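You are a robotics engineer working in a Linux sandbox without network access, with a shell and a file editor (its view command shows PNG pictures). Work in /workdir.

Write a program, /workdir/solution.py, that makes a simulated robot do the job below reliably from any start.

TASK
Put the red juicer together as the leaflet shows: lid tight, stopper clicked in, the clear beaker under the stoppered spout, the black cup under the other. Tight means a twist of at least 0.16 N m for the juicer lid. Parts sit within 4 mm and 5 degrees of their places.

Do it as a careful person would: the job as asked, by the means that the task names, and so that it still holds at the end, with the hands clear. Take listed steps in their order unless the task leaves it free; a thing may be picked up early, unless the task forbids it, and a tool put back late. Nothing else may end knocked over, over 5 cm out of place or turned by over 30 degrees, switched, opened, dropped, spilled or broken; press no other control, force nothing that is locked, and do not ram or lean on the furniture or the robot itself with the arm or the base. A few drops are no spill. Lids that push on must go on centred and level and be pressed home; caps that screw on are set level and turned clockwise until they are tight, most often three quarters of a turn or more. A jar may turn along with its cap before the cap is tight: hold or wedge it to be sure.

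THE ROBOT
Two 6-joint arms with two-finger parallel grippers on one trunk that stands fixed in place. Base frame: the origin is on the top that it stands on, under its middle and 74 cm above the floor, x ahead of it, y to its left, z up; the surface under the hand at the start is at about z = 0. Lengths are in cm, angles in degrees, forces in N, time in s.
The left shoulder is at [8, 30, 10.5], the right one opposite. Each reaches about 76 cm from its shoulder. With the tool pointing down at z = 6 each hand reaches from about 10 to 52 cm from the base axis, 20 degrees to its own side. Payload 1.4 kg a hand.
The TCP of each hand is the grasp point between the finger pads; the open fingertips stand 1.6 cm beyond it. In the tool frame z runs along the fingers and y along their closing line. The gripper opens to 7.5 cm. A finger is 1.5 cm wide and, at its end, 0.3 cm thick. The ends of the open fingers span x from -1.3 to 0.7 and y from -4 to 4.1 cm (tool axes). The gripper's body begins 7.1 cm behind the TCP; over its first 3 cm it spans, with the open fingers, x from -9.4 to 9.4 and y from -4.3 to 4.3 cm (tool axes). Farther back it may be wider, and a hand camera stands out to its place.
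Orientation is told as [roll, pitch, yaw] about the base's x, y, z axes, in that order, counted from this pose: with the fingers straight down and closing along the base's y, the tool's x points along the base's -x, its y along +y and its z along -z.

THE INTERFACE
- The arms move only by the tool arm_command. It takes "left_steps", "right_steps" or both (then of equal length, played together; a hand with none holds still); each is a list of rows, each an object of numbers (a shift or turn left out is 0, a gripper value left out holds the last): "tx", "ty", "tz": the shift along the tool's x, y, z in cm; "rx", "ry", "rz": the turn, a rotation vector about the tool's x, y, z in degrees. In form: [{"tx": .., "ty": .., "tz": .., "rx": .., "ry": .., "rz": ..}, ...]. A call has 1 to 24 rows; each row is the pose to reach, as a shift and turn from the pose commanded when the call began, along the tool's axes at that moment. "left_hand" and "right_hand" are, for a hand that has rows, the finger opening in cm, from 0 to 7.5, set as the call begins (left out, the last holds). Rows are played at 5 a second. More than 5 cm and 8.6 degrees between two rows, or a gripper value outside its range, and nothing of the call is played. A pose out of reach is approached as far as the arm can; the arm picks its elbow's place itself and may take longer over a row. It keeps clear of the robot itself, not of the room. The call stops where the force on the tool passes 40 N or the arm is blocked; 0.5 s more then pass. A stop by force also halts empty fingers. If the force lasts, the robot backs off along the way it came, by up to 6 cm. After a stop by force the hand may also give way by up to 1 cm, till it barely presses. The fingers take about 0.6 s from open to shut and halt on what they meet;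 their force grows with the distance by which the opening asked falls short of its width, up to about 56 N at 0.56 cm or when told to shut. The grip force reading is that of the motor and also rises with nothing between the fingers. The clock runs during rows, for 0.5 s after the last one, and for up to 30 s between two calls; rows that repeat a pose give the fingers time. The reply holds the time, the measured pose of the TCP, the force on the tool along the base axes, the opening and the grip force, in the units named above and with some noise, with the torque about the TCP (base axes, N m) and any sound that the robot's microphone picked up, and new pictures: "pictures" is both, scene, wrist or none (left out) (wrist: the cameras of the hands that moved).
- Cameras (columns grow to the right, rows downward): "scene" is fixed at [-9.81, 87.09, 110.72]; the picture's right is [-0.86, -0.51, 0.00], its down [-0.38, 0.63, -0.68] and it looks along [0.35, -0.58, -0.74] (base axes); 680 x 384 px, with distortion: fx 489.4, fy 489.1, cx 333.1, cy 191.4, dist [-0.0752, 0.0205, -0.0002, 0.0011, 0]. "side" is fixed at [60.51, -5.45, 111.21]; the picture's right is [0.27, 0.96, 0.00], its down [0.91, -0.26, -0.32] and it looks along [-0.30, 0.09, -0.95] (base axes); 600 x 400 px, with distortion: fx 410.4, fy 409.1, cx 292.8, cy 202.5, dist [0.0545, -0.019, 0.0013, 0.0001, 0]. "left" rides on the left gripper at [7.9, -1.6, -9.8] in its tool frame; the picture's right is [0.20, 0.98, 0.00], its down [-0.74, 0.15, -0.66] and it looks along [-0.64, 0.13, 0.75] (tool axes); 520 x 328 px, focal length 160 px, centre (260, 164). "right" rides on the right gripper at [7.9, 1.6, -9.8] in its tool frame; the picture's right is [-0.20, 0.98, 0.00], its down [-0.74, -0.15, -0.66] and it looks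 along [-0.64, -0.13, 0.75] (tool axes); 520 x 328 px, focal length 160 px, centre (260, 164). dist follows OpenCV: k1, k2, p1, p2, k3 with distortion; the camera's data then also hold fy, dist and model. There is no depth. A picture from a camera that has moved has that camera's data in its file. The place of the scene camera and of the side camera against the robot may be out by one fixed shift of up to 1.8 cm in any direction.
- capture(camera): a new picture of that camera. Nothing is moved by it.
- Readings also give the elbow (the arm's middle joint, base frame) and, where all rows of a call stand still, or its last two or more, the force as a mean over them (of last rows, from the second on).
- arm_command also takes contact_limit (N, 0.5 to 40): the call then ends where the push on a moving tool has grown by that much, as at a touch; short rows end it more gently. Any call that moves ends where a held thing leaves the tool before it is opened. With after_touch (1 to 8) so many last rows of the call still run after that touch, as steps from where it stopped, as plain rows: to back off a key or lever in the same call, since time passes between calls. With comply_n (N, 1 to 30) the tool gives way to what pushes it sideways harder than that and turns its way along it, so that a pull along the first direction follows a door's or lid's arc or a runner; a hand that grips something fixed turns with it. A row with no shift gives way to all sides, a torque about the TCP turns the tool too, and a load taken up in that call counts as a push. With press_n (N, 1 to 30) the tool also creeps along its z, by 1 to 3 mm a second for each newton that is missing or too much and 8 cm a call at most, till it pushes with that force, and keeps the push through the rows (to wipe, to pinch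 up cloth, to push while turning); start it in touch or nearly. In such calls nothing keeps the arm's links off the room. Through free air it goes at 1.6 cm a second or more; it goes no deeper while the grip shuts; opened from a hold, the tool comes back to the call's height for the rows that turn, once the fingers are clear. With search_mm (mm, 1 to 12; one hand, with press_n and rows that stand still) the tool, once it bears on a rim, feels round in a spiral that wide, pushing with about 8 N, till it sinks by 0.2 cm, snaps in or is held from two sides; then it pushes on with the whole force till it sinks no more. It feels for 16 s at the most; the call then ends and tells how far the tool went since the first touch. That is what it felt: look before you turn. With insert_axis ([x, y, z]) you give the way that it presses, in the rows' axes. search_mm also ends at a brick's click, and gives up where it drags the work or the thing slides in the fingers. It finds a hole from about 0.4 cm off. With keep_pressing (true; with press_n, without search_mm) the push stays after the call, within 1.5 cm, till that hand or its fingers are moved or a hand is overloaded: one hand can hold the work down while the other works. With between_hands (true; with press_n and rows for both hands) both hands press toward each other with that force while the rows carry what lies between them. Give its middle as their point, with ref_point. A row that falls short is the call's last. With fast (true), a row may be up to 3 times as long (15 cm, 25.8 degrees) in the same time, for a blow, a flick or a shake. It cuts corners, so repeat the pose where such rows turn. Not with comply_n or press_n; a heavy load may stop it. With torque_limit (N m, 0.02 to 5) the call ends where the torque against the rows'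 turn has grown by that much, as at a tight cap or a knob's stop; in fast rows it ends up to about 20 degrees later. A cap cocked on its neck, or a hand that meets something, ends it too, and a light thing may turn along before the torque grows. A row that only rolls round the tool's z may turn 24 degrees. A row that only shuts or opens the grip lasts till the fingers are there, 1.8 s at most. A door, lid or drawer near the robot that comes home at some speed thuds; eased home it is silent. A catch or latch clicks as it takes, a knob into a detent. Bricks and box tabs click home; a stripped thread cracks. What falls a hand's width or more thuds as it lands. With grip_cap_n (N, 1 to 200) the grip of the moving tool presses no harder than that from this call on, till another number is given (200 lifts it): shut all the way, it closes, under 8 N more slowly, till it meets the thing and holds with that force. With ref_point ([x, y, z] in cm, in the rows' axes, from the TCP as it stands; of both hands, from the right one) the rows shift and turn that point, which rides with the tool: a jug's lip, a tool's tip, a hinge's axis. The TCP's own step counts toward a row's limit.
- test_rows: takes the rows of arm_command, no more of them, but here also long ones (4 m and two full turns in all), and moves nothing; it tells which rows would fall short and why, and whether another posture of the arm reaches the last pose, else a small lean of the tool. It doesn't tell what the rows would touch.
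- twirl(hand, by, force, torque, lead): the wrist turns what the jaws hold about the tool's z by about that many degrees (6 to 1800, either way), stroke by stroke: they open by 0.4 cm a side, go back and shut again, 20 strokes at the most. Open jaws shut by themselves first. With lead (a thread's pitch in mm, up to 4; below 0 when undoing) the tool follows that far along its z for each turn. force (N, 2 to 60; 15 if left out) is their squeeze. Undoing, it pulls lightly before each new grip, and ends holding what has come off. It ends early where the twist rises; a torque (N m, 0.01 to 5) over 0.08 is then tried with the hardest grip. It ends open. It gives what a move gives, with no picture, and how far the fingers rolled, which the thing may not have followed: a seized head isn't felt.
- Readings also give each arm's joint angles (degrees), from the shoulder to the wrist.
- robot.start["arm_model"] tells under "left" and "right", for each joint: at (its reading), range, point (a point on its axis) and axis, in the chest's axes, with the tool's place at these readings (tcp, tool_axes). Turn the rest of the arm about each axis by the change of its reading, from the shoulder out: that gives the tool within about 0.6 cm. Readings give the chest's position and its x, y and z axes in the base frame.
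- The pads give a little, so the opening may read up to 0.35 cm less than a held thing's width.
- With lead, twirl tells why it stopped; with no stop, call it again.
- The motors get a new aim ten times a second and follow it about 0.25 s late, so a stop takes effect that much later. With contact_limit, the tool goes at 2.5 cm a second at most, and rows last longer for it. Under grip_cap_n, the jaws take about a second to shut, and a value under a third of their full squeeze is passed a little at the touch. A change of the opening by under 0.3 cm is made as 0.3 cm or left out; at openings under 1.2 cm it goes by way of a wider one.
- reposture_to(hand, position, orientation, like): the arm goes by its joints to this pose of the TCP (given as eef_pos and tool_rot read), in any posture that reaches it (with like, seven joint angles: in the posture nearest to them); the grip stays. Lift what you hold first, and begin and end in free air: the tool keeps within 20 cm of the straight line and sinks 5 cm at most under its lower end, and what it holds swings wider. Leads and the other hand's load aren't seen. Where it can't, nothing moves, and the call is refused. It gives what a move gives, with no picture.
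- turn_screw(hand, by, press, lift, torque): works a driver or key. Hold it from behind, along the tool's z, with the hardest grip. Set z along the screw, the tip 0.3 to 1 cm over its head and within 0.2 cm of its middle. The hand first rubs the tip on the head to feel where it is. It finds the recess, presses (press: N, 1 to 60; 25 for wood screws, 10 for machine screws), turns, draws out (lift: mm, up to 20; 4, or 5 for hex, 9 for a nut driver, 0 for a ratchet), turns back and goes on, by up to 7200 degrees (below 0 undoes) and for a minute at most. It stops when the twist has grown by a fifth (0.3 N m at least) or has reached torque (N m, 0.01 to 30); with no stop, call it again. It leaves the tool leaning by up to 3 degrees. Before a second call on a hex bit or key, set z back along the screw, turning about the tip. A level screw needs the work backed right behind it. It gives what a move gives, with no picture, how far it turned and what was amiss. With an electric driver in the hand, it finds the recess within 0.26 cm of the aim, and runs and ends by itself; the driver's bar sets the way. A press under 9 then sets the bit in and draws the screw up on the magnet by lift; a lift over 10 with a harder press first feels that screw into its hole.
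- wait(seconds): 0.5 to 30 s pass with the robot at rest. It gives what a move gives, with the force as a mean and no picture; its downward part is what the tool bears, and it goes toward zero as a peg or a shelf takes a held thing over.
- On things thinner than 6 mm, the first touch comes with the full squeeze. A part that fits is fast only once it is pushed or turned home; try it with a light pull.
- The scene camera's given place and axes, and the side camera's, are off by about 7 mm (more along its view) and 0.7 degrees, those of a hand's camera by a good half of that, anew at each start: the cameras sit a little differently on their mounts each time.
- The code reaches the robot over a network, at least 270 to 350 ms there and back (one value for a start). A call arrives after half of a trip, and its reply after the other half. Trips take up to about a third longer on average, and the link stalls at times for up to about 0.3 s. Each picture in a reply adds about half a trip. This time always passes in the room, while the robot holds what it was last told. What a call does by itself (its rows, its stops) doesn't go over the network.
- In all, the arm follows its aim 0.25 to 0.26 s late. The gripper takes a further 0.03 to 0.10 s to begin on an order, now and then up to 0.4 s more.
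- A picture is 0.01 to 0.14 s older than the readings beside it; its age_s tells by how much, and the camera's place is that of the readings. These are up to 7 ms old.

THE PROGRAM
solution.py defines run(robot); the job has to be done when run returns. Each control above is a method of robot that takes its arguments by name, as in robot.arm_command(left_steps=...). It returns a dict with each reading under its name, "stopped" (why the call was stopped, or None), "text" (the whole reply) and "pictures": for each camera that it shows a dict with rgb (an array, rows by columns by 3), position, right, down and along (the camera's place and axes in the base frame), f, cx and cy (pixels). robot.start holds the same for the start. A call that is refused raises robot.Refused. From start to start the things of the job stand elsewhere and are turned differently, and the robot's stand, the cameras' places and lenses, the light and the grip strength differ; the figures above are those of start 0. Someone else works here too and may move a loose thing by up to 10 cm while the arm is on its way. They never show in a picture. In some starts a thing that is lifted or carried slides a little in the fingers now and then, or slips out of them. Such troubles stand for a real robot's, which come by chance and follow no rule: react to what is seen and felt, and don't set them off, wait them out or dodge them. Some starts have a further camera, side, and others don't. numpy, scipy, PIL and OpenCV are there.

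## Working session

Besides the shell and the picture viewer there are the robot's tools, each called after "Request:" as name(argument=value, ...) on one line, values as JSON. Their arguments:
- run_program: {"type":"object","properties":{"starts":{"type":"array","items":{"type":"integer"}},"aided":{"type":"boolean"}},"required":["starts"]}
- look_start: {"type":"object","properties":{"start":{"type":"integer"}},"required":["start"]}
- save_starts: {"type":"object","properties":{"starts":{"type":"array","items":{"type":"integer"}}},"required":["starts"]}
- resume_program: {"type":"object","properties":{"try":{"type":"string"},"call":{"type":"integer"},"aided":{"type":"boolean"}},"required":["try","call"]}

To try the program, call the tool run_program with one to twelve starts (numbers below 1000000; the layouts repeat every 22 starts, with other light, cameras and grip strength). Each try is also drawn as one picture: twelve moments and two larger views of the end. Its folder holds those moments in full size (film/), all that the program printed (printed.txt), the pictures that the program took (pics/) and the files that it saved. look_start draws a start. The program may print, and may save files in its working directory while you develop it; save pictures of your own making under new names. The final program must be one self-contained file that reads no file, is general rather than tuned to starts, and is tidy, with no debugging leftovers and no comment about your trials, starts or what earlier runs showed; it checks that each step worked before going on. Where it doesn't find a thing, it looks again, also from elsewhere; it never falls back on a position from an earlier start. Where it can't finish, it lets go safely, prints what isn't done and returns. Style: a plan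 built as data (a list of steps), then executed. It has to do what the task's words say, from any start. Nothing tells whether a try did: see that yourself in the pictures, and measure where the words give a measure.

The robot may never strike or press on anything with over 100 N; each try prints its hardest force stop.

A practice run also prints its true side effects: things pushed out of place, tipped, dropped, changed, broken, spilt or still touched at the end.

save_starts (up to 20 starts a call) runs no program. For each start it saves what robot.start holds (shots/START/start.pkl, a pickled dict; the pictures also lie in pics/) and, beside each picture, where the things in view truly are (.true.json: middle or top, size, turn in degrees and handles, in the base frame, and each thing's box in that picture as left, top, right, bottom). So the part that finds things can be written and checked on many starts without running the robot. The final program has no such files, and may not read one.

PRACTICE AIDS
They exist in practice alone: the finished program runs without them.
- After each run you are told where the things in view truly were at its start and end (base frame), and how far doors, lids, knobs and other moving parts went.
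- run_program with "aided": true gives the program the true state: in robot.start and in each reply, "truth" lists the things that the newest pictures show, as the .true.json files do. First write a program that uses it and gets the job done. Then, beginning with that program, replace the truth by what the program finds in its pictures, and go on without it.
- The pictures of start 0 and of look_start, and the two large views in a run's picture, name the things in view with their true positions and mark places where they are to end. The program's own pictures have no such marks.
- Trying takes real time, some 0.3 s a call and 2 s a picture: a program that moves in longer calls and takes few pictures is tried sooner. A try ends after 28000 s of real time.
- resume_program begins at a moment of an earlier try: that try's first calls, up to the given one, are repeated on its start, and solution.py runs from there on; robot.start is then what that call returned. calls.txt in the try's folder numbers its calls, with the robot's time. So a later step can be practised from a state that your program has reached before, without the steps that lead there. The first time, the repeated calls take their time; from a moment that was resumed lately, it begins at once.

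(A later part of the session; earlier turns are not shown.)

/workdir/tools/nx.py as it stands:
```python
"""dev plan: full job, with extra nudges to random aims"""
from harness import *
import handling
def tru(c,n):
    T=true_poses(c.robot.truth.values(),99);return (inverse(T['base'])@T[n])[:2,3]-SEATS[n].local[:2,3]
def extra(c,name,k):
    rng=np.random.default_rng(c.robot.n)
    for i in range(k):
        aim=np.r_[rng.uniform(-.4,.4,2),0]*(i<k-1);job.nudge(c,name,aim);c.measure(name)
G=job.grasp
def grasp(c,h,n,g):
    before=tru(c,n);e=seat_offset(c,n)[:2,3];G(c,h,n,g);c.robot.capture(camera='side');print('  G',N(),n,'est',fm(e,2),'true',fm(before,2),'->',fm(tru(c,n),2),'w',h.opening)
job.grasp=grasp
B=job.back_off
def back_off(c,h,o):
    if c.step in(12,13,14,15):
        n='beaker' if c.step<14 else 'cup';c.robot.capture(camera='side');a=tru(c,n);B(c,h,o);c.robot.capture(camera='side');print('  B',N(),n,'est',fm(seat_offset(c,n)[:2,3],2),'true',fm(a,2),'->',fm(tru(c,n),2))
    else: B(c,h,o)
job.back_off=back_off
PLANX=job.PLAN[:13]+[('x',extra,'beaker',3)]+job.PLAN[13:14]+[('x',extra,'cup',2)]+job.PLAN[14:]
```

Request:
run_program(starts=[241,243,242,236,237,231,124,131], aided=true)

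```text
start 241: the program ran to its end; ended at 1805 s after 928 calls; force stops 0; side effects: none; picture: runs/043_start241/film.png
truly, at the start (base frame, cm): juicer base middle [38.1, 17.3, 9.0], turned 107.0 degrees; juicer drum middle [37.9, 60.9, 3.8], turned -5.0 degrees; wiper frame middle [11.4, 47.5, 2.5], turned -152.0 degrees; juicer strainer middle [22.1, 32.5, 3.2], turned -82.0 degrees; auger middle [15.9, 20.3, 3.7], turned 172.0 degrees; hopper middle [14.4, -14.4, 2.6], turned 27.0 degrees; pusher middle [43.7, 33.7, 4.5], turned 15.0 degrees; juice beaker middle [29.9, 43.1, 5.3], turned 163.0 degrees; pulp cup middle [19.8, 6.8, 5.3], turned 66.0 degrees; juicer lid middle [43.2, -1.6, 3.8], turned -91.0 degrees; spout stopper middle [30.5, 4.4, 1.3], turned -94.0 degrees; beet shot bottle middle [37.0, -26.5, 4.1], turned -121.0 degrees; melon shot bottle middle [43.0, -34.2, 4.1], turned -113.0 degrees; berry shot bottle middle [45.5, -27.0, 4.1], turned -80.0 degrees; coconut shot bottle middle [34.0, -34.0, 4.1], turned -117.0 degrees; carrot shot bottle middle [28.5, -26.0, 4.1], turned -84.0 degrees
truly, at the end (base frame, cm): juicer base middle [38.1, 17.3, 9.0], turned 107.0 degrees; juicer drum middle [38.5, 17.2, 16.3], turned 108.0 degrees; wiper frame middle [39.6, 17.9, 15.6], turned 106.0 degrees; juicer strainer middle [39.5, 17.9, 16.3], turned -53.0 degrees; auger middle [39.5, 17.7, 16.8], turned 168.0 degrees; hopper middle [39.4, 17.8, 26.9], turned 155.0 degrees; pusher middle [39.5, 17.9, 25.8], turned 2.0 degrees; juice beaker middle [42.8, 7.5, 5.3], turned 134.0 degrees; pulp cup middle [36.3, 28.1, 5.3], turned 95.0 degrees; juicer lid middle [39.4, 17.8, 22.5], turned -23.0 degrees; spout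 stopper middle [42.4, 9.1, 16.2], turned -107.0 degrees; kale shot bottle middle [26.0, -42.0, 4.1], turned -88.0 degrees; ginger shot bottle middle [26.0, -33.5, 4.1], turned -125.0 degrees; coconut shot bottle middle [34.0, -34.0, 4.1], turned -117.0 degrees; week rack middle [41.0, -52.0, 1.5], turned -90.0 degrees; melon shot bottle middle [43.0, -34.2, 4.1], turned -113.0 degrees
done

start 243: the program ran to its end; ended at 1489 s after 831 calls; force stops 0; side effects: none; picture: runs/043_start243/film.png
truly, at the start (base frame, cm): juicer base middle [37.2, 3.6, 9.0], turned 34.0 degrees; juicer drum middle [43.3, 32.7, 3.8], turned -87.0 degrees; wiper frame middle [20.9, 35.2, 2.5], turned 166.0 degrees; juicer strainer middle [20.2, 4.1, 3.2], turned 50.0 degrees; auger middle [28.6, 21.3, 3.7], turned -33.0 degrees; hopper middle [23.2, -22.7, 2.6], turned -22.0 degrees; pusher middle [21.6, -6.2, 4.5], turned 7.0 degrees; juice beaker middle [17.3, 18.1, 5.3], turned -75.0 degrees; pulp cup middle [38.8, -32.9, 5.3], turned -70.0 degrees; juicer lid middle [46.1, -18.0, 3.8], turned 20.0 degrees; spout stopper middle [43.4, -41.4, 1.3], turned -41.0 degrees; beet shot bottle middle [37.0, -46.5, 4.1], turned -121.0 degrees; berry shot bottle middle [45.5, -47.0, 4.1], turned -80.0 degrees; leaflet middle [61.9, 34.0, 13.3], turned -90.0 degrees; carrot shot bottle middle [28.5, -46.0, 4.1], turned -84.0 degrees; melon shot bottle middle [43.0, -54.2, 4.1], turned -113.0 degrees
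truly, at the end (base frame, cm): juicer base middle [37.2, 3.6, 9.0], turned 33.0 degrees; juicer drum middle [37.2, 3.1, 16.3], turned 32.0 degrees; wiper frame middle [38.1, 2.3, 15.6], turned 32.0 degrees; juicer strainer middle [38.1, 2.3, 16.3], turned 53.0 degrees; auger middle [38.0, 2.5, 16.8], turned -29.0 degrees; hopper middle [38.0, 2.3, 26.9], turned -12.0 degrees; pusher middle [38.1, 2.3, 25.8], turned 29.0 degrees; juice beaker middle [28.9, -3.5, 5.3], turned -80.0 degrees; pulp cup middle [47.1, 8.2, 5.3], turned -89.0 degrees; juicer lid middle [38.0, 2.3, 22.5], turned 172.0 degrees; spout stopper middle [30.2, -2.6, 16.2], turned 91.0 degrees; carrot shot bottle middle [28.5, -46.0, 4.1], turned -84.0 degrees; ginger shot bottle middle [26.0, -53.5, 4.1], turned -125.0 degrees; coconut shot bottle middle [34.0, -54.0, 4.1], turned -117.0 degrees; beet shot bottle middle [37.0, -46.5, 4.1], turned -121.0 degrees; kale shot bottle middle [26.0, -62.0, 4.1], turned -88.0 degrees
done

start 242: the program ran to its end; ended at 1678 s after 921 calls; force stops 0; side effects: none; picture: runs/043_start242/film.png
truly, at the start (base frame, cm): juicer base middle [49.1, -4.4, 9.0], turned -102.0 degrees; juicer drum middle [42.3, 27.1, 3.8], turned -81.0 degrees; wiper frame middle [21.8, 31.4, 2.5], turned -93.0 degrees; juicer strainer middle [45.9, 9.5, 3.2], turned 85.0 degrees; auger middle [10.8, 0.5, 3.7], turned -179.0 degrees; hopper middle [21.3, -35.5, 2.6], turned 32.0 degrees; pusher middle [34.9, -2.7, 4.5], turned 76.0 degrees; juice beaker middle [25.5, 9.4, 5.3], turned 44.0 degrees; pulp cup middle [47.8, -39.8, 5.3], turned -130.0 degrees; juicer lid middle [52.0, -22.8, 3.8], turned 178.0 degrees; spout stopper middle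 [32.1, -26.6, 1.3], turned 60.0 degrees; leaflet middle [61.9, 29.0, 13.3], turned -90.0 degrees; beet shot bottle middle [37.0, -51.5, 4.1], turned -121.0 degrees; berry shot bottle middle [45.5, -52.0, 4.1], turned -80.0 degrees; carrot shot bottle middle [28.5, -51.0, 4.1], turned -84.0 degrees; melon shot bottle middle [43.0, -59.2, 4.1], turned -113.0 degrees
truly, at the end (base frame, cm): juicer base middle [49.5, -4.3, 9.0], turned -82.0 degrees; juicer drum middle [49.0, -4.1, 16.3], turned -82.0 degrees; wiper frame middle [48.0, -4.5, 15.6], turned -85.0 degrees; juicer strainer middle [48.0, -4.5, 16.3], turned 91.0 degrees; auger middle [48.1, -4.5, 16.8], turned 94.0 degrees; hopper middle [48.0, -4.6, 26.9], turned 132.0 degrees; pusher middle [48.0, -4.6, 25.8], turned 97.0 degrees; juice beaker middle [46.8, 6.2, 5.3], turned 48.0 degrees; pulp cup middle [49.6, -15.1, 5.3], turned -53.0 degrees; juicer lid middle [48.0, -4.5, 22.5], turned -110.0 degrees; spout stopper middle [46.7, 4.6, 16.2], turned 58.0 degrees; carrot shot bottle middle [28.5, -51.0, 4.1], turned -84.0 degrees; ginger shot bottle middle [26.0, -58.5, 4.1], turned -125.0 degrees; beet shot bottle middle [37.0, -51.5, 4.1], turned -121.0 degrees; coconut shot bottle middle [34.0, -59.0, 4.1], turned -117.0 degrees; kale shot bottle middle [26.0, -67.0, 4.1], turned -88.0 degrees
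done

start 236: the program ran to its end; ended at 1537 s after 826 calls; force stops 0; side effects: none; picture: runs/043_start236/film.png
truly, at the start (base frame, cm): juicer base middle [53.6, 9.3, 9.0], turned 130.0 degrees; juicer drum middle [40.7, 34.7, 3.8], turned -79.0 degrees; wiper frame middle [13.9, 50.6, 2.5], turned -109.0 degrees; juicer strainer middle [20.1, 18.5, 3.2], turned -76.0 degrees; auger middle [35.4, 10.4, 3.7], turned -119.0 degrees; hopper middle [17.7, -10.0, 2.6], turned -12.0 degrees; pusher middle [15.5, 3.3, 4.5], turned 84.0 degrees; juice beaker middle [22.4, 36.7, 5.3], turned 66.0 degrees; pulp cup middle [45.3, -26.4, 5.3], turned 143.0 degrees; juicer lid middle [40.6, -10.3, 3.8], turned -11.0 degrees; spout stopper middle [25.5, -29.2, 1.3], turned 123.0 degrees; beet shot bottle middle [37.0, -36.5, 4.1], turned -121.0 degrees; berry shot bottle middle [45.5, -37.0, 4.1], turned -80.0 degrees; carrot shot bottle middle [28.5, -36.0, 4.1], turned -84.0 degrees; melon shot bottle middle [43.0, -44.2, 4.1], turned -113.0 degrees; coconut shot bottle middle [34.0, -44.0, 4.1], turned -117.0 degrees
truly, at the end (base frame, cm): juicer base middle [45.9, 4.1, 9.0], turned 83.0 degrees; juicer drum middle [46.3, 3.8, 16.3], turned 83.0 degrees; wiper frame middle [47.4, 4.0, 15.6], turned 83.0 degrees; juicer strainer middle [47.3, 4.0, 16.3], turned -124.0 degrees; auger middle [47.4, 3.9, 16.8], turned -97.0 degrees; hopper middle [47.5, 4.0, 26.9], turned 72.0 degrees; pusher middle [47.5, 3.9, 25.8], turned 156.0 degrees; juice beaker middle [46.0, -6.8, 5.3], turned -14.0 degrees; pulp cup middle [48.7, 14.5, 5.3], turned 126.0 degrees; juicer lid middle [47.4, 3.9, 22.5], turned 69.0 degrees; spout stopper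 middle [46.4, -5.2, 16.2], turned -113.0 degrees; kale shot bottle middle [26.0, -52.0, 4.1], turned -88.0 degrees; ginger shot bottle middle [26.0, -43.5, 4.1], turned -125.0 degrees; coconut shot bottle middle [34.0, -44.0, 4.1], turned -117.0 degrees; carrot shot bottle middle [28.5, -36.0, 4.1], turned -84.0 degrees; beet shot bottle middle [37.0, -36.5, 4.1], turned -121.0 degrees
done

start 237: the program ran to its end; ended at 1767 s after 973 calls; force stops 0; side effects: none; picture: runs/043_start237/film.png
truly, at the start (base frame, cm): juicer base middle [45.3, 2.7, 9.0], turned 77.0 degrees; juicer drum middle [41.0, 30.4, 3.8], turned -71.0 degrees; wiper frame middle [19.3, 35.8, 2.5], turned 14.0 degrees; juicer strainer middle [14.0, 7.9, 3.2], turned -140.0 degrees; auger middle [26.1, 0.1, 3.7], turned -74.0 degrees; hopper middle [18.0, -20.0, 2.6], turned 100.0 degrees; pusher middle [10.8, -4.3, 4.5], turned -176.0 degrees; juice beaker middle [27.9, 11.7, 5.3], turned -67.0 degrees; pulp cup middle [26.9, -34.2, 5.3], turned 87.0 degrees; juicer lid middle [52.9, -19.0, 3.8], turned 175.0 degrees; spout stopper middle [40.4, -14.5, 1.3], turned 50.0 degrees; beet shot bottle middle [37.0, -46.5, 4.1], turned -121.0 degrees; berry shot bottle middle [45.5, -47.0, 4.1], turned -80.0 degrees; carrot shot bottle middle [28.5, -46.0, 4.1], turned -84.0 degrees; leaflet middle [61.9, 34.0, 13.3], turned -90.0 degrees; melon shot bottle middle [43.0, -54.2, 4.1], turned -113.0 degrees
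truly, at the end (base frame, cm): juicer base middle [44.8, 0.2, 9.0], turned 91.0 degrees; juicer drum middle [45.3, -0.1, 16.3], turned 91.0 degrees; wiper frame middle [46.3, 0.0, 15.6], turned -86.0 degrees; juicer strainer middle [46.3, 0.2, 16.3], turned 143.0 degrees; auger middle [46.2, 0.2, 16.8], turned 35.0 degrees; hopper middle [46.3, 0.2, 26.9], turned -174.0 degrees; pusher middle [46.3, 0.1, 25.8], turned -94.0 degrees; juice beaker middle [46.3, -10.4, 5.3], turned -137.0 degrees; pulp cup middle [46.1, 10.9, 5.3], turned 140.0 degrees; juicer lid middle [46.4, 0.2, 22.5], turned -68.0 degrees; spout stopper middle [46.6, -9.0, 16.2], turned 52.0 degrees; carrot shot bottle middle [28.5, -46.0, 4.1], turned -84.0 degrees; ginger shot bottle middle [26.0, -53.5, 4.1], turned -125.0 degrees; coconut shot bottle middle [34.0, -54.0, 4.1], turned -117.0 degrees; beet shot bottle middle [37.0, -46.5, 4.1], turned -121.0 degrees; kale shot bottle middle [26.0, -62.0, 4.1], turned -88.0 degrees
done

start 231: the program ran to its end; ended at 1352 s after 797 calls; force stops 0; side effects: none; picture: runs/043_start231/film.png
truly, at the start (base frame, cm): juicer base middle [41.4, 34.0, 9.0], turned -90.0 degrees; juicer drum middle [35.6, 63.8, 3.8], turned 164.0 degrees; wiper frame middle [8.5, 51.9, 2.5], turned 15.0 degrees; juicer strainer middle [21.7, 28.4, 3.2], turned -166.0 degrees; auger middle [26.8, 15.8, 3.7], turned 0.0 degrees; hopper middle [34.1, -4.7, 2.6], turned 90.0 degrees; pusher middle [36.2, 46.2, 4.5], turned -62.0 degrees; juice beaker middle [27.4, 43.2, 5.3], turned 94.0 degrees; pulp cup middle [47.2, -3.0, 5.3], turned 56.0 degrees; juicer lid middle [43.2, 14.3, 3.8], turned 138.0 degrees; spout stopper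 middle [11.4, 17.4, 1.3], turned 178.0 degrees; melon shot bottle middle [43.0, -24.2, 4.1], turned -113.0 degrees; coconut shot bottle middle [34.0, -24.0, 4.1], turned -117.0 degrees; beet shot bottle middle [37.0, -16.5, 4.1], turned -121.0 degrees; berry shot bottle middle [45.5, -17.0, 4.1], turned -80.0 degrees; kale shot bottle middle [26.0, -32.0, 4.1], turned -88.0 degrees
truly, at the end (base frame, cm): juicer base middle [41.8, 34.1, 9.0], turned -95.0 degrees; juicer drum middle [41.5, 34.5, 16.3], turned -96.0 degrees; wiper frame middle [40.4, 34.3, 15.6], turned -96.0 degrees; juicer strainer middle [40.4, 34.4, 16.3], turned 149.0 degrees; auger middle [40.4, 34.2, 16.8], turned -38.0 degrees; hopper middle [40.4, 34.3, 26.9], turned 151.0 degrees; pusher middle [40.4, 34.5, 25.8], turned -7.0 degrees; juice beaker middle [41.4, 44.9, 5.3], turned 91.0 degrees; pulp cup middle [39.5, 23.7, 5.3], turned 127.0 degrees; juicer lid middle [40.4, 34.3, 22.5], turned -135.0 degrees; spout stopper middle [41.3, 43.5, 16.2], turned 140.0 degrees; kale shot bottle middle [26.0, -32.0, 4.1], turned -88.0 degrees; week rack middle [41.0, -42.0, 1.5], turned -90.0 degrees; ginger shot bottle middle [26.0, -23.5, 4.1], turned -125.0 degrees; coconut shot bottle middle [34.0, -24.0, 4.1], turned -117.0 degrees; melon shot bottle middle [43.0, -24.2, 4.1], turned -113.0 degrees
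done

start 124: the program ran to its end; ended at 1692 s after 964 calls; force stops 0; side effects: none; picture: runs/043_start124/film.png
truly, at the start (base frame, cm): juicer base middle [37.4, 17.9, 9.0], turned -177.0 degrees; juicer drum middle [42.7, 50.3, 3.8], turned -88.0 degrees; wiper frame middle [16.2, 65.0, 2.5], turned 129.0 degrees; juicer strainer middle [15.6, 41.2, 3.2], turned 57.0 degrees; auger middle [18.6, 17.5, 3.7], turned 134.0 degrees; hopper middle [35.9, 0.7, 2.6], turned -109.0 degrees; pusher middle [19.7, 7.5, 4.5], turned -132.0 degrees; juice beaker middle [28.0, 42.7, 5.3], turned 23.0 degrees; pulp cup middle [26.3, -18.2, 5.3], turned -14.0 degrees; juicer lid middle [54.9, 4.2, 3.8], turned -77.0 degrees; spout stopper middle [10.8, 0.1, 1.3], turned 117.0 degrees; beet shot bottle middle [37.0, -26.5, 4.1], turned -121.0 degrees; melon shot bottle middle [43.0, -34.2, 4.1], turned -113.0 degrees; berry shot bottle middle [45.5, -27.0, 4.1], turned -80.0 degrees; coconut shot bottle middle [34.0, -34.0, 4.1], turned -117.0 degrees; carrot shot bottle middle [28.5, -26.0, 4.1], turned -84.0 degrees
truly, at the end (base frame, cm): juicer base middle [36.0, 20.5, 9.0], turned 108.0 degrees; juicer drum middle [36.5, 20.3, 16.3], turned 108.0 degrees; wiper frame middle [37.4, 20.8, 15.6], turned 108.0 degrees; juicer strainer middle [37.5, 20.8, 16.3], turned -55.0 degrees; auger middle [37.4, 20.9, 16.8], turned 106.0 degrees; hopper middle [37.5, 20.9, 26.9], turned -140.0 degrees; pusher middle [37.5, 20.9, 25.8], turned -122.0 degrees; juice beaker middle [40.6, 10.7, 5.3], turned 8.0 degrees; pulp cup middle [34.2, 31.1, 5.3], turned 45.0 degrees; juicer lid middle [37.5, 20.9, 22.5], turned 50.0 degrees; spout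 stopper middle [40.3, 12.2, 16.2], turned 44.0 degrees; kale shot bottle middle [26.0, -42.0, 4.1], turned -88.0 degrees; ginger shot bottle middle [26.0, -33.5, 4.1], turned -125.0 degrees; coconut shot bottle middle [34.0, -34.0, 4.1], turned -117.0 degrees; week rack middle [41.0, -52.0, 1.5], turned -90.0 degrees; carrot shot bottle middle [28.5, -26.0, 4.1], turned -84.0 degrees
done

start 131: the program ran to its end; ended at 1378 s after 771 calls; force stops 0; side effects: none; picture: runs/043_start131/film.png
truly, at the start (base frame, cm): juicer base middle [38.1, 17.3, 9.0], turned 107.0 degrees; juicer drum middle [37.9, 60.9, 3.8], turned -5.0 degrees; wiper frame middle [11.4, 47.5, 2.5], turned -152.0 degrees; juicer strainer middle [22.1, 32.5, 3.2], turned -82.0 degrees; auger middle [15.9, 20.3, 3.7], turned 172.0 degrees; hopper middle [14.4, -14.4, 2.6], turned 27.0 degrees; pusher middle [43.7, 33.7, 4.5], turned 15.0 degrees; juice beaker middle [29.9, 43.1, 5.3], turned 163.0 degrees; pulp cup middle [19.8, 6.8, 5.3], turned 66.0 degrees; juicer lid middle [43.2, -1.6, 3.8], turned -91.0 degrees; spout stopper middle [30.5, 4.4, 1.3], turned -94.0 degrees; beet shot bottle middle [37.0, -26.5, 4.1], turned -121.0 degrees; melon shot bottle middle [43.0, -34.2, 4.1], turned -113.0 degrees; berry shot bottle middle [45.5, -27.0, 4.1], turned -80.0 degrees; coconut shot bottle middle [34.0, -34.0, 4.1], turned -117.0 degrees; carrot shot bottle middle [28.5, -26.0, 4.1], turned -84.0 degrees
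truly, at the end (base frame, cm): juicer base middle [38.0, 17.3, 9.0], turned 106.0 degrees; juicer drum middle [38.5, 17.2, 16.3], turned 107.0 degrees; wiper frame middle [39.5, 17.8, 15.6], turned 107.0 degrees; juicer strainer middle [39.5, 17.7, 16.3], turned -63.0 degrees; auger middle [39.3, 17.8, 16.8], turned 111.0 degrees; hopper middle [39.5, 17.9, 26.9], turned 153.0 degrees; pusher middle [39.5, 17.8, 25.8], turned 9.0 degrees; juice beaker middle [42.6, 7.5, 5.3], turned 136.0 degrees; pulp cup middle [36.4, 28.1, 5.3], turned 84.0 degrees; juicer lid middle [39.4, 17.8, 22.5], turned -31.0 degrees; spout stopper middle [42.1, 9.0, 16.2], turned -96.0 degrees; kale shot bottle middle [26.0, -42.0, 4.1], turned -88.0 degrees; ginger shot bottle middle [26.0, -33.5, 4.1], turned -125.0 degrees; coconut shot bottle middle [34.0, -34.0, 4.1], turned -117.0 degrees; week rack middle [41.0, -52.0, 1.5], turned -90.0 degrees; melon shot bottle middle [43.0, -34.2, 4.1], turned -113.0 degrees
done
```

```bash
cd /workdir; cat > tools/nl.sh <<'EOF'
for d in runs/$1_start*; do echo "== $d"; sed -n '/STEP 12/,$p' $d/dev.txt | grep -E "^  measured|^  nudge|^  G |^  B |Could|locate|FINAL|transfer|^STEP" | sed -E 's/ +/ /g; s/ t0//g; s/ -?0\.0\)/)/g; s/#[0-9]+ //; s/beaker //; s/cup //; s/(-?)0\./\1./g' | awk '/^STEP/{printf " |S"; next} /^ G/{printf " g%s %s>%s %s", $5,$6,$8,$9; next} /^ B/{printf " e%s %s t%s %s>%s %s",$3,$4,$6,$7,$9,$10; next} /^ nudge/{printf "\n N%s %s", $2, $3; next} /^ measured/{sub(/.*err/,"err"); sub(/baseyaw/,"y"); printf " M %s", $0; next} /^ transfer/{printf "\n T";next} {printf "\n%s", $0}' | cut -c1-170; echo; done
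EOF
sed -i 's/printf " g%s %s>%s %s", $5,$6,$8,$9/printf " g%s %s>%s %s", $6,$7,$9,$10/' tools/nl.sh; bash tools/nl.sh 043
```

```text
== runs/043_start124
 |S
 T M err(-.0 .2) est (-.23 .42) y-.1
 N(.00 .00) g(-.20 .27)>(-.26 .08) e(.08 -.10) t(.03 -.33)>(.06 -.23) M err(-.1 -.2) est (-.04 -.40) y-.4
 N(.01 .12) g(.06 -.23)>(-.07 -.30) e(.17 .19) t(.22 .24)>(.34 .31) M err(-.1 .1) est (.28 .42) y-.1
 N(-.07 -.01) g(.31 .21)>(.31 .21) e(-.10 -.25) t(-.07 -.30)>(-.07 -.30) M err(-.0 -.1) est (-.09 -.44) y-.2
 N(-.04 .13) g(-.07 -.30)>(-.07 -.30) e(-.12 .24) t(-.10 .24)>(-.13 .15) M err(-.0 .2) est (-.16 .30) y-.0
 N(.00 .04) g(-.13 .15)>(-.13 .15) e(.06 -.12) t(.22 -.07)>(.22 -.07) M err(.0 .1) est (.24 .01) y.1 |S
 N(-.39 -.31) g(.22 -.07)>(.25 -.29) e(-.45 -.37) t(-.44 -.49)>(-.44 -.49) M err(-.0 .0) est (-.47 -.44) y-.3
 N(.20 -.11) g(-.44 -.49)>(-.51 -.68) e(.24 -.04) t(.19 -.17)>(.19 -.17) M err(-.0 -.1) est (.15 -.26) y-.2
 N(-.00 -.00) g(.19 -.17)>(.16 -.26) e(-.09 -.02) t(.03 -.01)>(.06 .08) M err(.0 .0) est (.08 .12) y-.0 |S
 T M err(.1 .0) est (-.04 .09) y-.5 |S
 N(-.05 -.03) g(-.10 .06)>(-.10 .06) e(-.04 -.04) t(-.13 -.04)>(-.13 -.04) M err(.1 .1) est (-.04 .02) y-.6
 N(.00 .00) g(-.13 -.04)>(-.10 .06) e(-.10 -.25) t(-.16 -.13)>(-.16 -.13) M err(.1 -.0) est (-.04 -.16) y-.4 |S
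FINAL dru.14 wip.09 str.07 aug.08 lid.21 hop.00 pus.00 sto.12 bea.10 cup.21

== runs/043_start131
 |S
 T M err(-.2 .1) est (.05 -.19) y-.1
 N(.00 .00) g(.21 -.32)>(.18 -.41) e(.04 -.01) t(.17 -.10)>(.17 -.10) M err(-.1 .0) est (.04 -.05) y-.1 |S
 N(-.08 -.39) g(.17 -.10)>(.17 -.10) e(.06 -.43) t(.28 -.44)>(.28 -.44) M err(-.2 .0) est (.12 -.39) y-.2
 N(-.30 .35) g(.28 -.44)>(.25 -.54) e(-.39 .34) t(-.08 .49)>(-.08 .49) M err(-.1 .0) est (-.18 .51) y-.1
 N(.00 -.00)
 locate beaker g(-.08 .49)>(.02 .47) e(-.31 -.28) t(.14 -.19)>(.11 -.29) M err(-.1 .1) est (.03 -.21) y-.1 |S
 T M err(-.1 -.1) est (-.02 -.01) y-.2 |S
 N(-.35 -.32) g(.05 .09)>(.05 .09) e(-.57 -.31) t(-.35 -.21)>(-.35 -.21) M err(-.1 -.1) est (-.41 -.30) y-.2
 N(.00 -.00) g(-.35 -.21)>(-.28 -.34) e(-.24 .09) t(.02 -.01)>(.02 -.01) M err(-.0 -.0) est (-.03 -.05) y-.1 |S
FINAL dru.11 wip.07 str.05 aug.19 lid.22 hop.14 pus.10 sto.12 bea.31 cup.02

== runs/043_start231
 |S
 T M err(-.1 .1) est (-.27 -.38) y.4
 N(.00 .00)
 locate beaker g(-.20 -.47)>(-.10 -.47) e(-.10 .13) t(.10 .13)>(.10 .13) M err(-.1 -.0) est (.01 .11) y.3 |S
 N(.19 .10)
 locate beaker
Could not x: the has been moved.
 N(.24 .39) g(-6.90 -5.07)>(-6.80 -5.07) e(-.02 .92) t(-.87 -.59)>(-.94 -.90) M err(-.0 .1) est (.80 -1.30) y.9
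 N(-.38 .21) g(.80 -1.35)>(.90 -1.34) e(-.56 -.03) t(-.43 .15)>(-.43 .15) M err(-.2 -.0) est (-.60 .14) y.4
 N(.00 .00) g(-.43 .15)>(-.54 .24) e(.12 .11) t(.08 .09)>(.08 .09) M err(-.0 -.3) est (.06 -.19) y-.2 |S
 T M err(.0 -.0) est (-.10 .00) y.1 |S
 N(-.06 .12) g(-.14 .05)>(-.24 .05) e(-.28 .07) t(-.15 .15)>(-.05 .16) M err(.0 -.1) est (-.02 .08) y.2
 N(-.00 .00) g(-.05 .16)>(-.05 .16) e(-.27 .20) t(-.14 .05)>(-.24 .05) M err(.0 .0) est (-.21 .07) y-.1 |S
FINAL dru.16 wip.09 str.02 aug.19 lid.22 hop.00 pus.20 sto.09 bea.12 cup.24

== runs/043_start236
 |S
 T M err(-.1 .0) est (-.01 .04) y-.0 |S
 N(-.01 -.36) g(.09 .01)>(.01 -.10) e(.07 -.41) t(.24 -.37)>(.24 -.37) M err(-.1 .1) est (.17 -.32) y.1
 N(.31 -.29) g(.24 -.37)>(.25 -.47) e(.27 -.22) t(.34 -.36)>(.43 -.25) M err(-.1 .1) est (.34 -.16) y.2
 N(-.00 .00) g(.43 -.25)>(.34 -.36) e(.06 .19) t(.01 -.10)>(-.01 .00) M err(-.0 .1) est (-.05 .07) y.1 |S
 T
 T M err(-.0 .0) est (.22 -.01) y.1
 N(.00 .00) g(.26 -.03)>(.29 -.23) e(-.13 .09) t(-.15 .02)>(-.15 .02) M err(.0 -.0) est (-.14 .01) y.1 |S
 N(.05 -.04) g(-.15 .02)>(-.15 .02) e(-.18 -.26) t(-.22 -.19)>(-.24 -.09) M err(.0 -.0) est (-.20 -.11) y-.0
 N(-.00 .00) g(-.24 -.09)>(-.12 -.18) e(-.18 -.10) t(-.14 -.08)>(-.14 -.08) M err(.0 -.0) est (-.12 -.10) y.1 |S
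FINAL dru.10 wip.11 str.15 aug.01 lid.20 hop.14 pus.10 sto.14 bea.01 cup.16

== runs/043_start237
 |S
 T M err(-.1 -.0) est (-.00 .08) y-.5 |S
 N(-.13 -.36) g(.08 .12)>(.08 .22) e(.02 -.41) t(-.13 -.38)>(-.13 -.48) M err(-.0 -.0) est (-.15 -.48) y-.5
 N(-.32 .32) g(-.13 -.48)>(-.03 -.38) e(-.32 .22) t(-.12 .32)>(-.12 .22) M err(-.1 -.0) est (-.22 .18) y-.7
 N(-.00 -.00) g(-.12 .22)>(-.12 .32) e(.04 .04) t(.18 .12)>(.18 .12) M err(-.1 -.1) est (.07 .02) y-.7 |S
 T M err(-8.0 -1.3) est (-.12 .21) y-.7
 N(.00 .00)
 locate cup
Could not stand the under the other spout: the cup has been moved.
 T M err(.0 .2) est (.01 .13) y-.9 |S
 N(.12 .25) g(-.02 -.06)>(-.02 -.06) e(-.05 .15) t(-.02 .14)>(-.02 .04) M err(.0 .1) est (.00 .18) y-.7
 N(-.00 -.00) g(-.02 .04)>(-.02 .04) e(-.01 -.10) t(-.03 -.16)>(.28 .14) M err(.1 .1) est (.34 .20) y-.7 |S M err(.1 .1) est (.35 .26) y-.9
 N(.00 .00) g(.28 .14)>(.38 .23) M err(.0 .1) est (-.09 .03) y-.8
FINAL dru.17 wip.17 str.10 aug.19 lid.21 hop.10 pus.14 sto.10 bea.21 cup.14

== runs/043_start241
 |S
 T M err(-.2 .1) est (-.08 .63) y.6
 N(.00 .00)
 locate beaker g(.07 .53)>(.04 .43) e(-.00 -.01) t(.25 -.26)>(.25 -.26) M err(-.1 .1) est (.16 -.17) y.6
 N(-.05 .05) g(.25 -.26)>(.10 -.74) e(-.14 .13) t(.02 -.30)>(.02 -.30) M err(-.1 .1) est (-.10 -.17) y.5
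 N(-.02 .10)
 locate beaker g(.02 -.30)>(.05 -.20) e(-.14 .10) t(-.01 -.07)>(-.01 -.07) M err(-.1 .1) est (-.10 .04) y.6 |S
 N(.05 -.39)
 locate beaker g(-.01 -.07)>(-.04 -.17) e(-.03 -.25) t(.06 -.52)>(.06 -.52) M err(-.1 .0) est (-.04 -.48) y.4
 N(-.31 .20)
 locate beaker g(.06 -.52)>(.10 -.74) e(-.50 .34) t(-.27 .11)>(-.27 .11) M err(-.1 .1) est (-.34 .18) y.4
 N(.00 .00)
 locate beaker g(-.27 .11)>(-.30 .01) e(-.09 .09) t(.05 -.20)>(.05 -.20) M err(-.1 .1) est (-.00 -.13) y.5 |S
 T M err(-.0 -.2) est (.00 .13) y.3 |S
 N(.25 .09) g(.05 .31)>(.08 .09) e(.18 .03) t(.21 .16)>(.21 .16) M err(-.0 -.1) est (.20 .02) y.4
 N(.00 -.00) g(.21 .16)>(.18 .06) e(-.07 -.12) t(.05 -.01)>(.05 -.01) M err(-.1 -.2) est (-.02 -.19) y.5 |S
FINAL dru.04 wip.20 str.15 aug.07 lid.22 hop.00 pus.14 sto.15 bea.21 cup.05

== runs/043_start242
 |S
 T M err(-.0 -.1) est (-.07 -.37) y-.5
 N(.00 .00) g(-.04 -.28)>(-.03 -.18) e(-.09 .13) t(.03 .22)>(.11 .10) M err(-.1 -.2) est (.05 -.09) y-.8 |S
 N(.05 .28) g(.11 .10)>(.13 .20) e(.03 .54) t(.18 .60)>(.17 .50) M err(-.0 -.1) est (.16 .41) y-.6
 N(.12 -.07) g(.17 .50)>(.10 .71) e(.07 .04) t(.11 .10)>(.11 .10) M err(-.1 -.1) est (.05 .00) y-.7
 N(-.00 .00) g(.11 .10)>(.05 .42) e(-.20 .23) t(-.06 .33)>(-.04 .43) M err(-.1 -.2) est (-.13 .25) y-.8 |S
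 T M err(-.0 .1) est (.08 -.14) y-.3
 N(.00 .00) g(.08 -.20)>(.08 -.20) e(-.08 .05) t(-.01 -.09)>(-.01 -.09) M err(.0 .0) est (.00 -.08) y-.1 |S
 N(.37 -.27) g(-.01 -.09)>(-.01 -.09) e(.28 -.04) t(.48 -.26)>(.77 -.30) M err(-.0 .0) est (.76 -.27) y-.3
 N(.00 -.00) g(.77 -.30)>(.77 -.30) e(-.14 .06) t(-.11 -.07)>(-.09 .03) M err(-.0 -.1) est (-.09 -.04) y-.2 |S M err(-.1 -.2) est (-.11 .21) y-.7
 N(.00 .00) g(-.04 .43)>(-.04 .43) M err(-.1 -.2) est (-.02 .01) y-1.0
FINAL dru.13 wip.05 str.05 aug.15 lid.21 hop.10 pus.10 sto.08 bea.22 cup.09

== runs/043_start243
 |S
 T M err(-.0 .1) est (-.26 -.36) y.2
 N(.00 .00) g(-.22 -.48)>(-.22 -.48) e(.08 -.09) t(-.03 -.00)>(.06 -.06) M err(-.1 .1) est (-.01 .06) y.2 |S
 N(.03 -.01) g(.06 -.06)>(.06 -.06) e(.16 -.20) t(.00 -.14)>(.09 -.20) M err(-.0 .1) est (.06 -.08) y.2
 N(.24 -.37) g(.09 -.20)>(.06 -.06) e(.28 -.34) t(.28 -.44)>(.28 -.44) M err(-.0 .0) est (.28 -.40) y.0
 N(.00 .00) g(.28 -.44)>(.34 -.36) e(-.10 -.01) t(-.03 -.00)>(-.03 -.00) M err(-.1 .0) est (-.10 .02) y.0 |S
 T M err(-.0 -.1) est (.11 -.39) y.4
 N(.00 .00) g(.12 -.30)>(.04 -.24) e(.15 -.20) t(-.08 -.05)>(-.08 -.05) M err(.0 -.0) est (-.03 -.06) y.3 |S
 N(-.23 -.32) g(-.08 -.05)>(-.16 .00) e(-.32 -.59) t(-.29 -.39)>(-.29 -.39) M err(.0 -.1) est (-.27 -.45) y.5
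 N(-.00 -.00) g(-.29 -.39)>(-.13 -.49) e(-.10 -.03) t(-.08 -.05)>(.01 -.10) M err(-.0 -.1) est (-.03 -.18) y.3 |S
 locate beaker
FINAL dru.10 wip.13 str.13 aug.20 lid.20 hop.00 pus.10 sto.07 bea.03 cup.10
```

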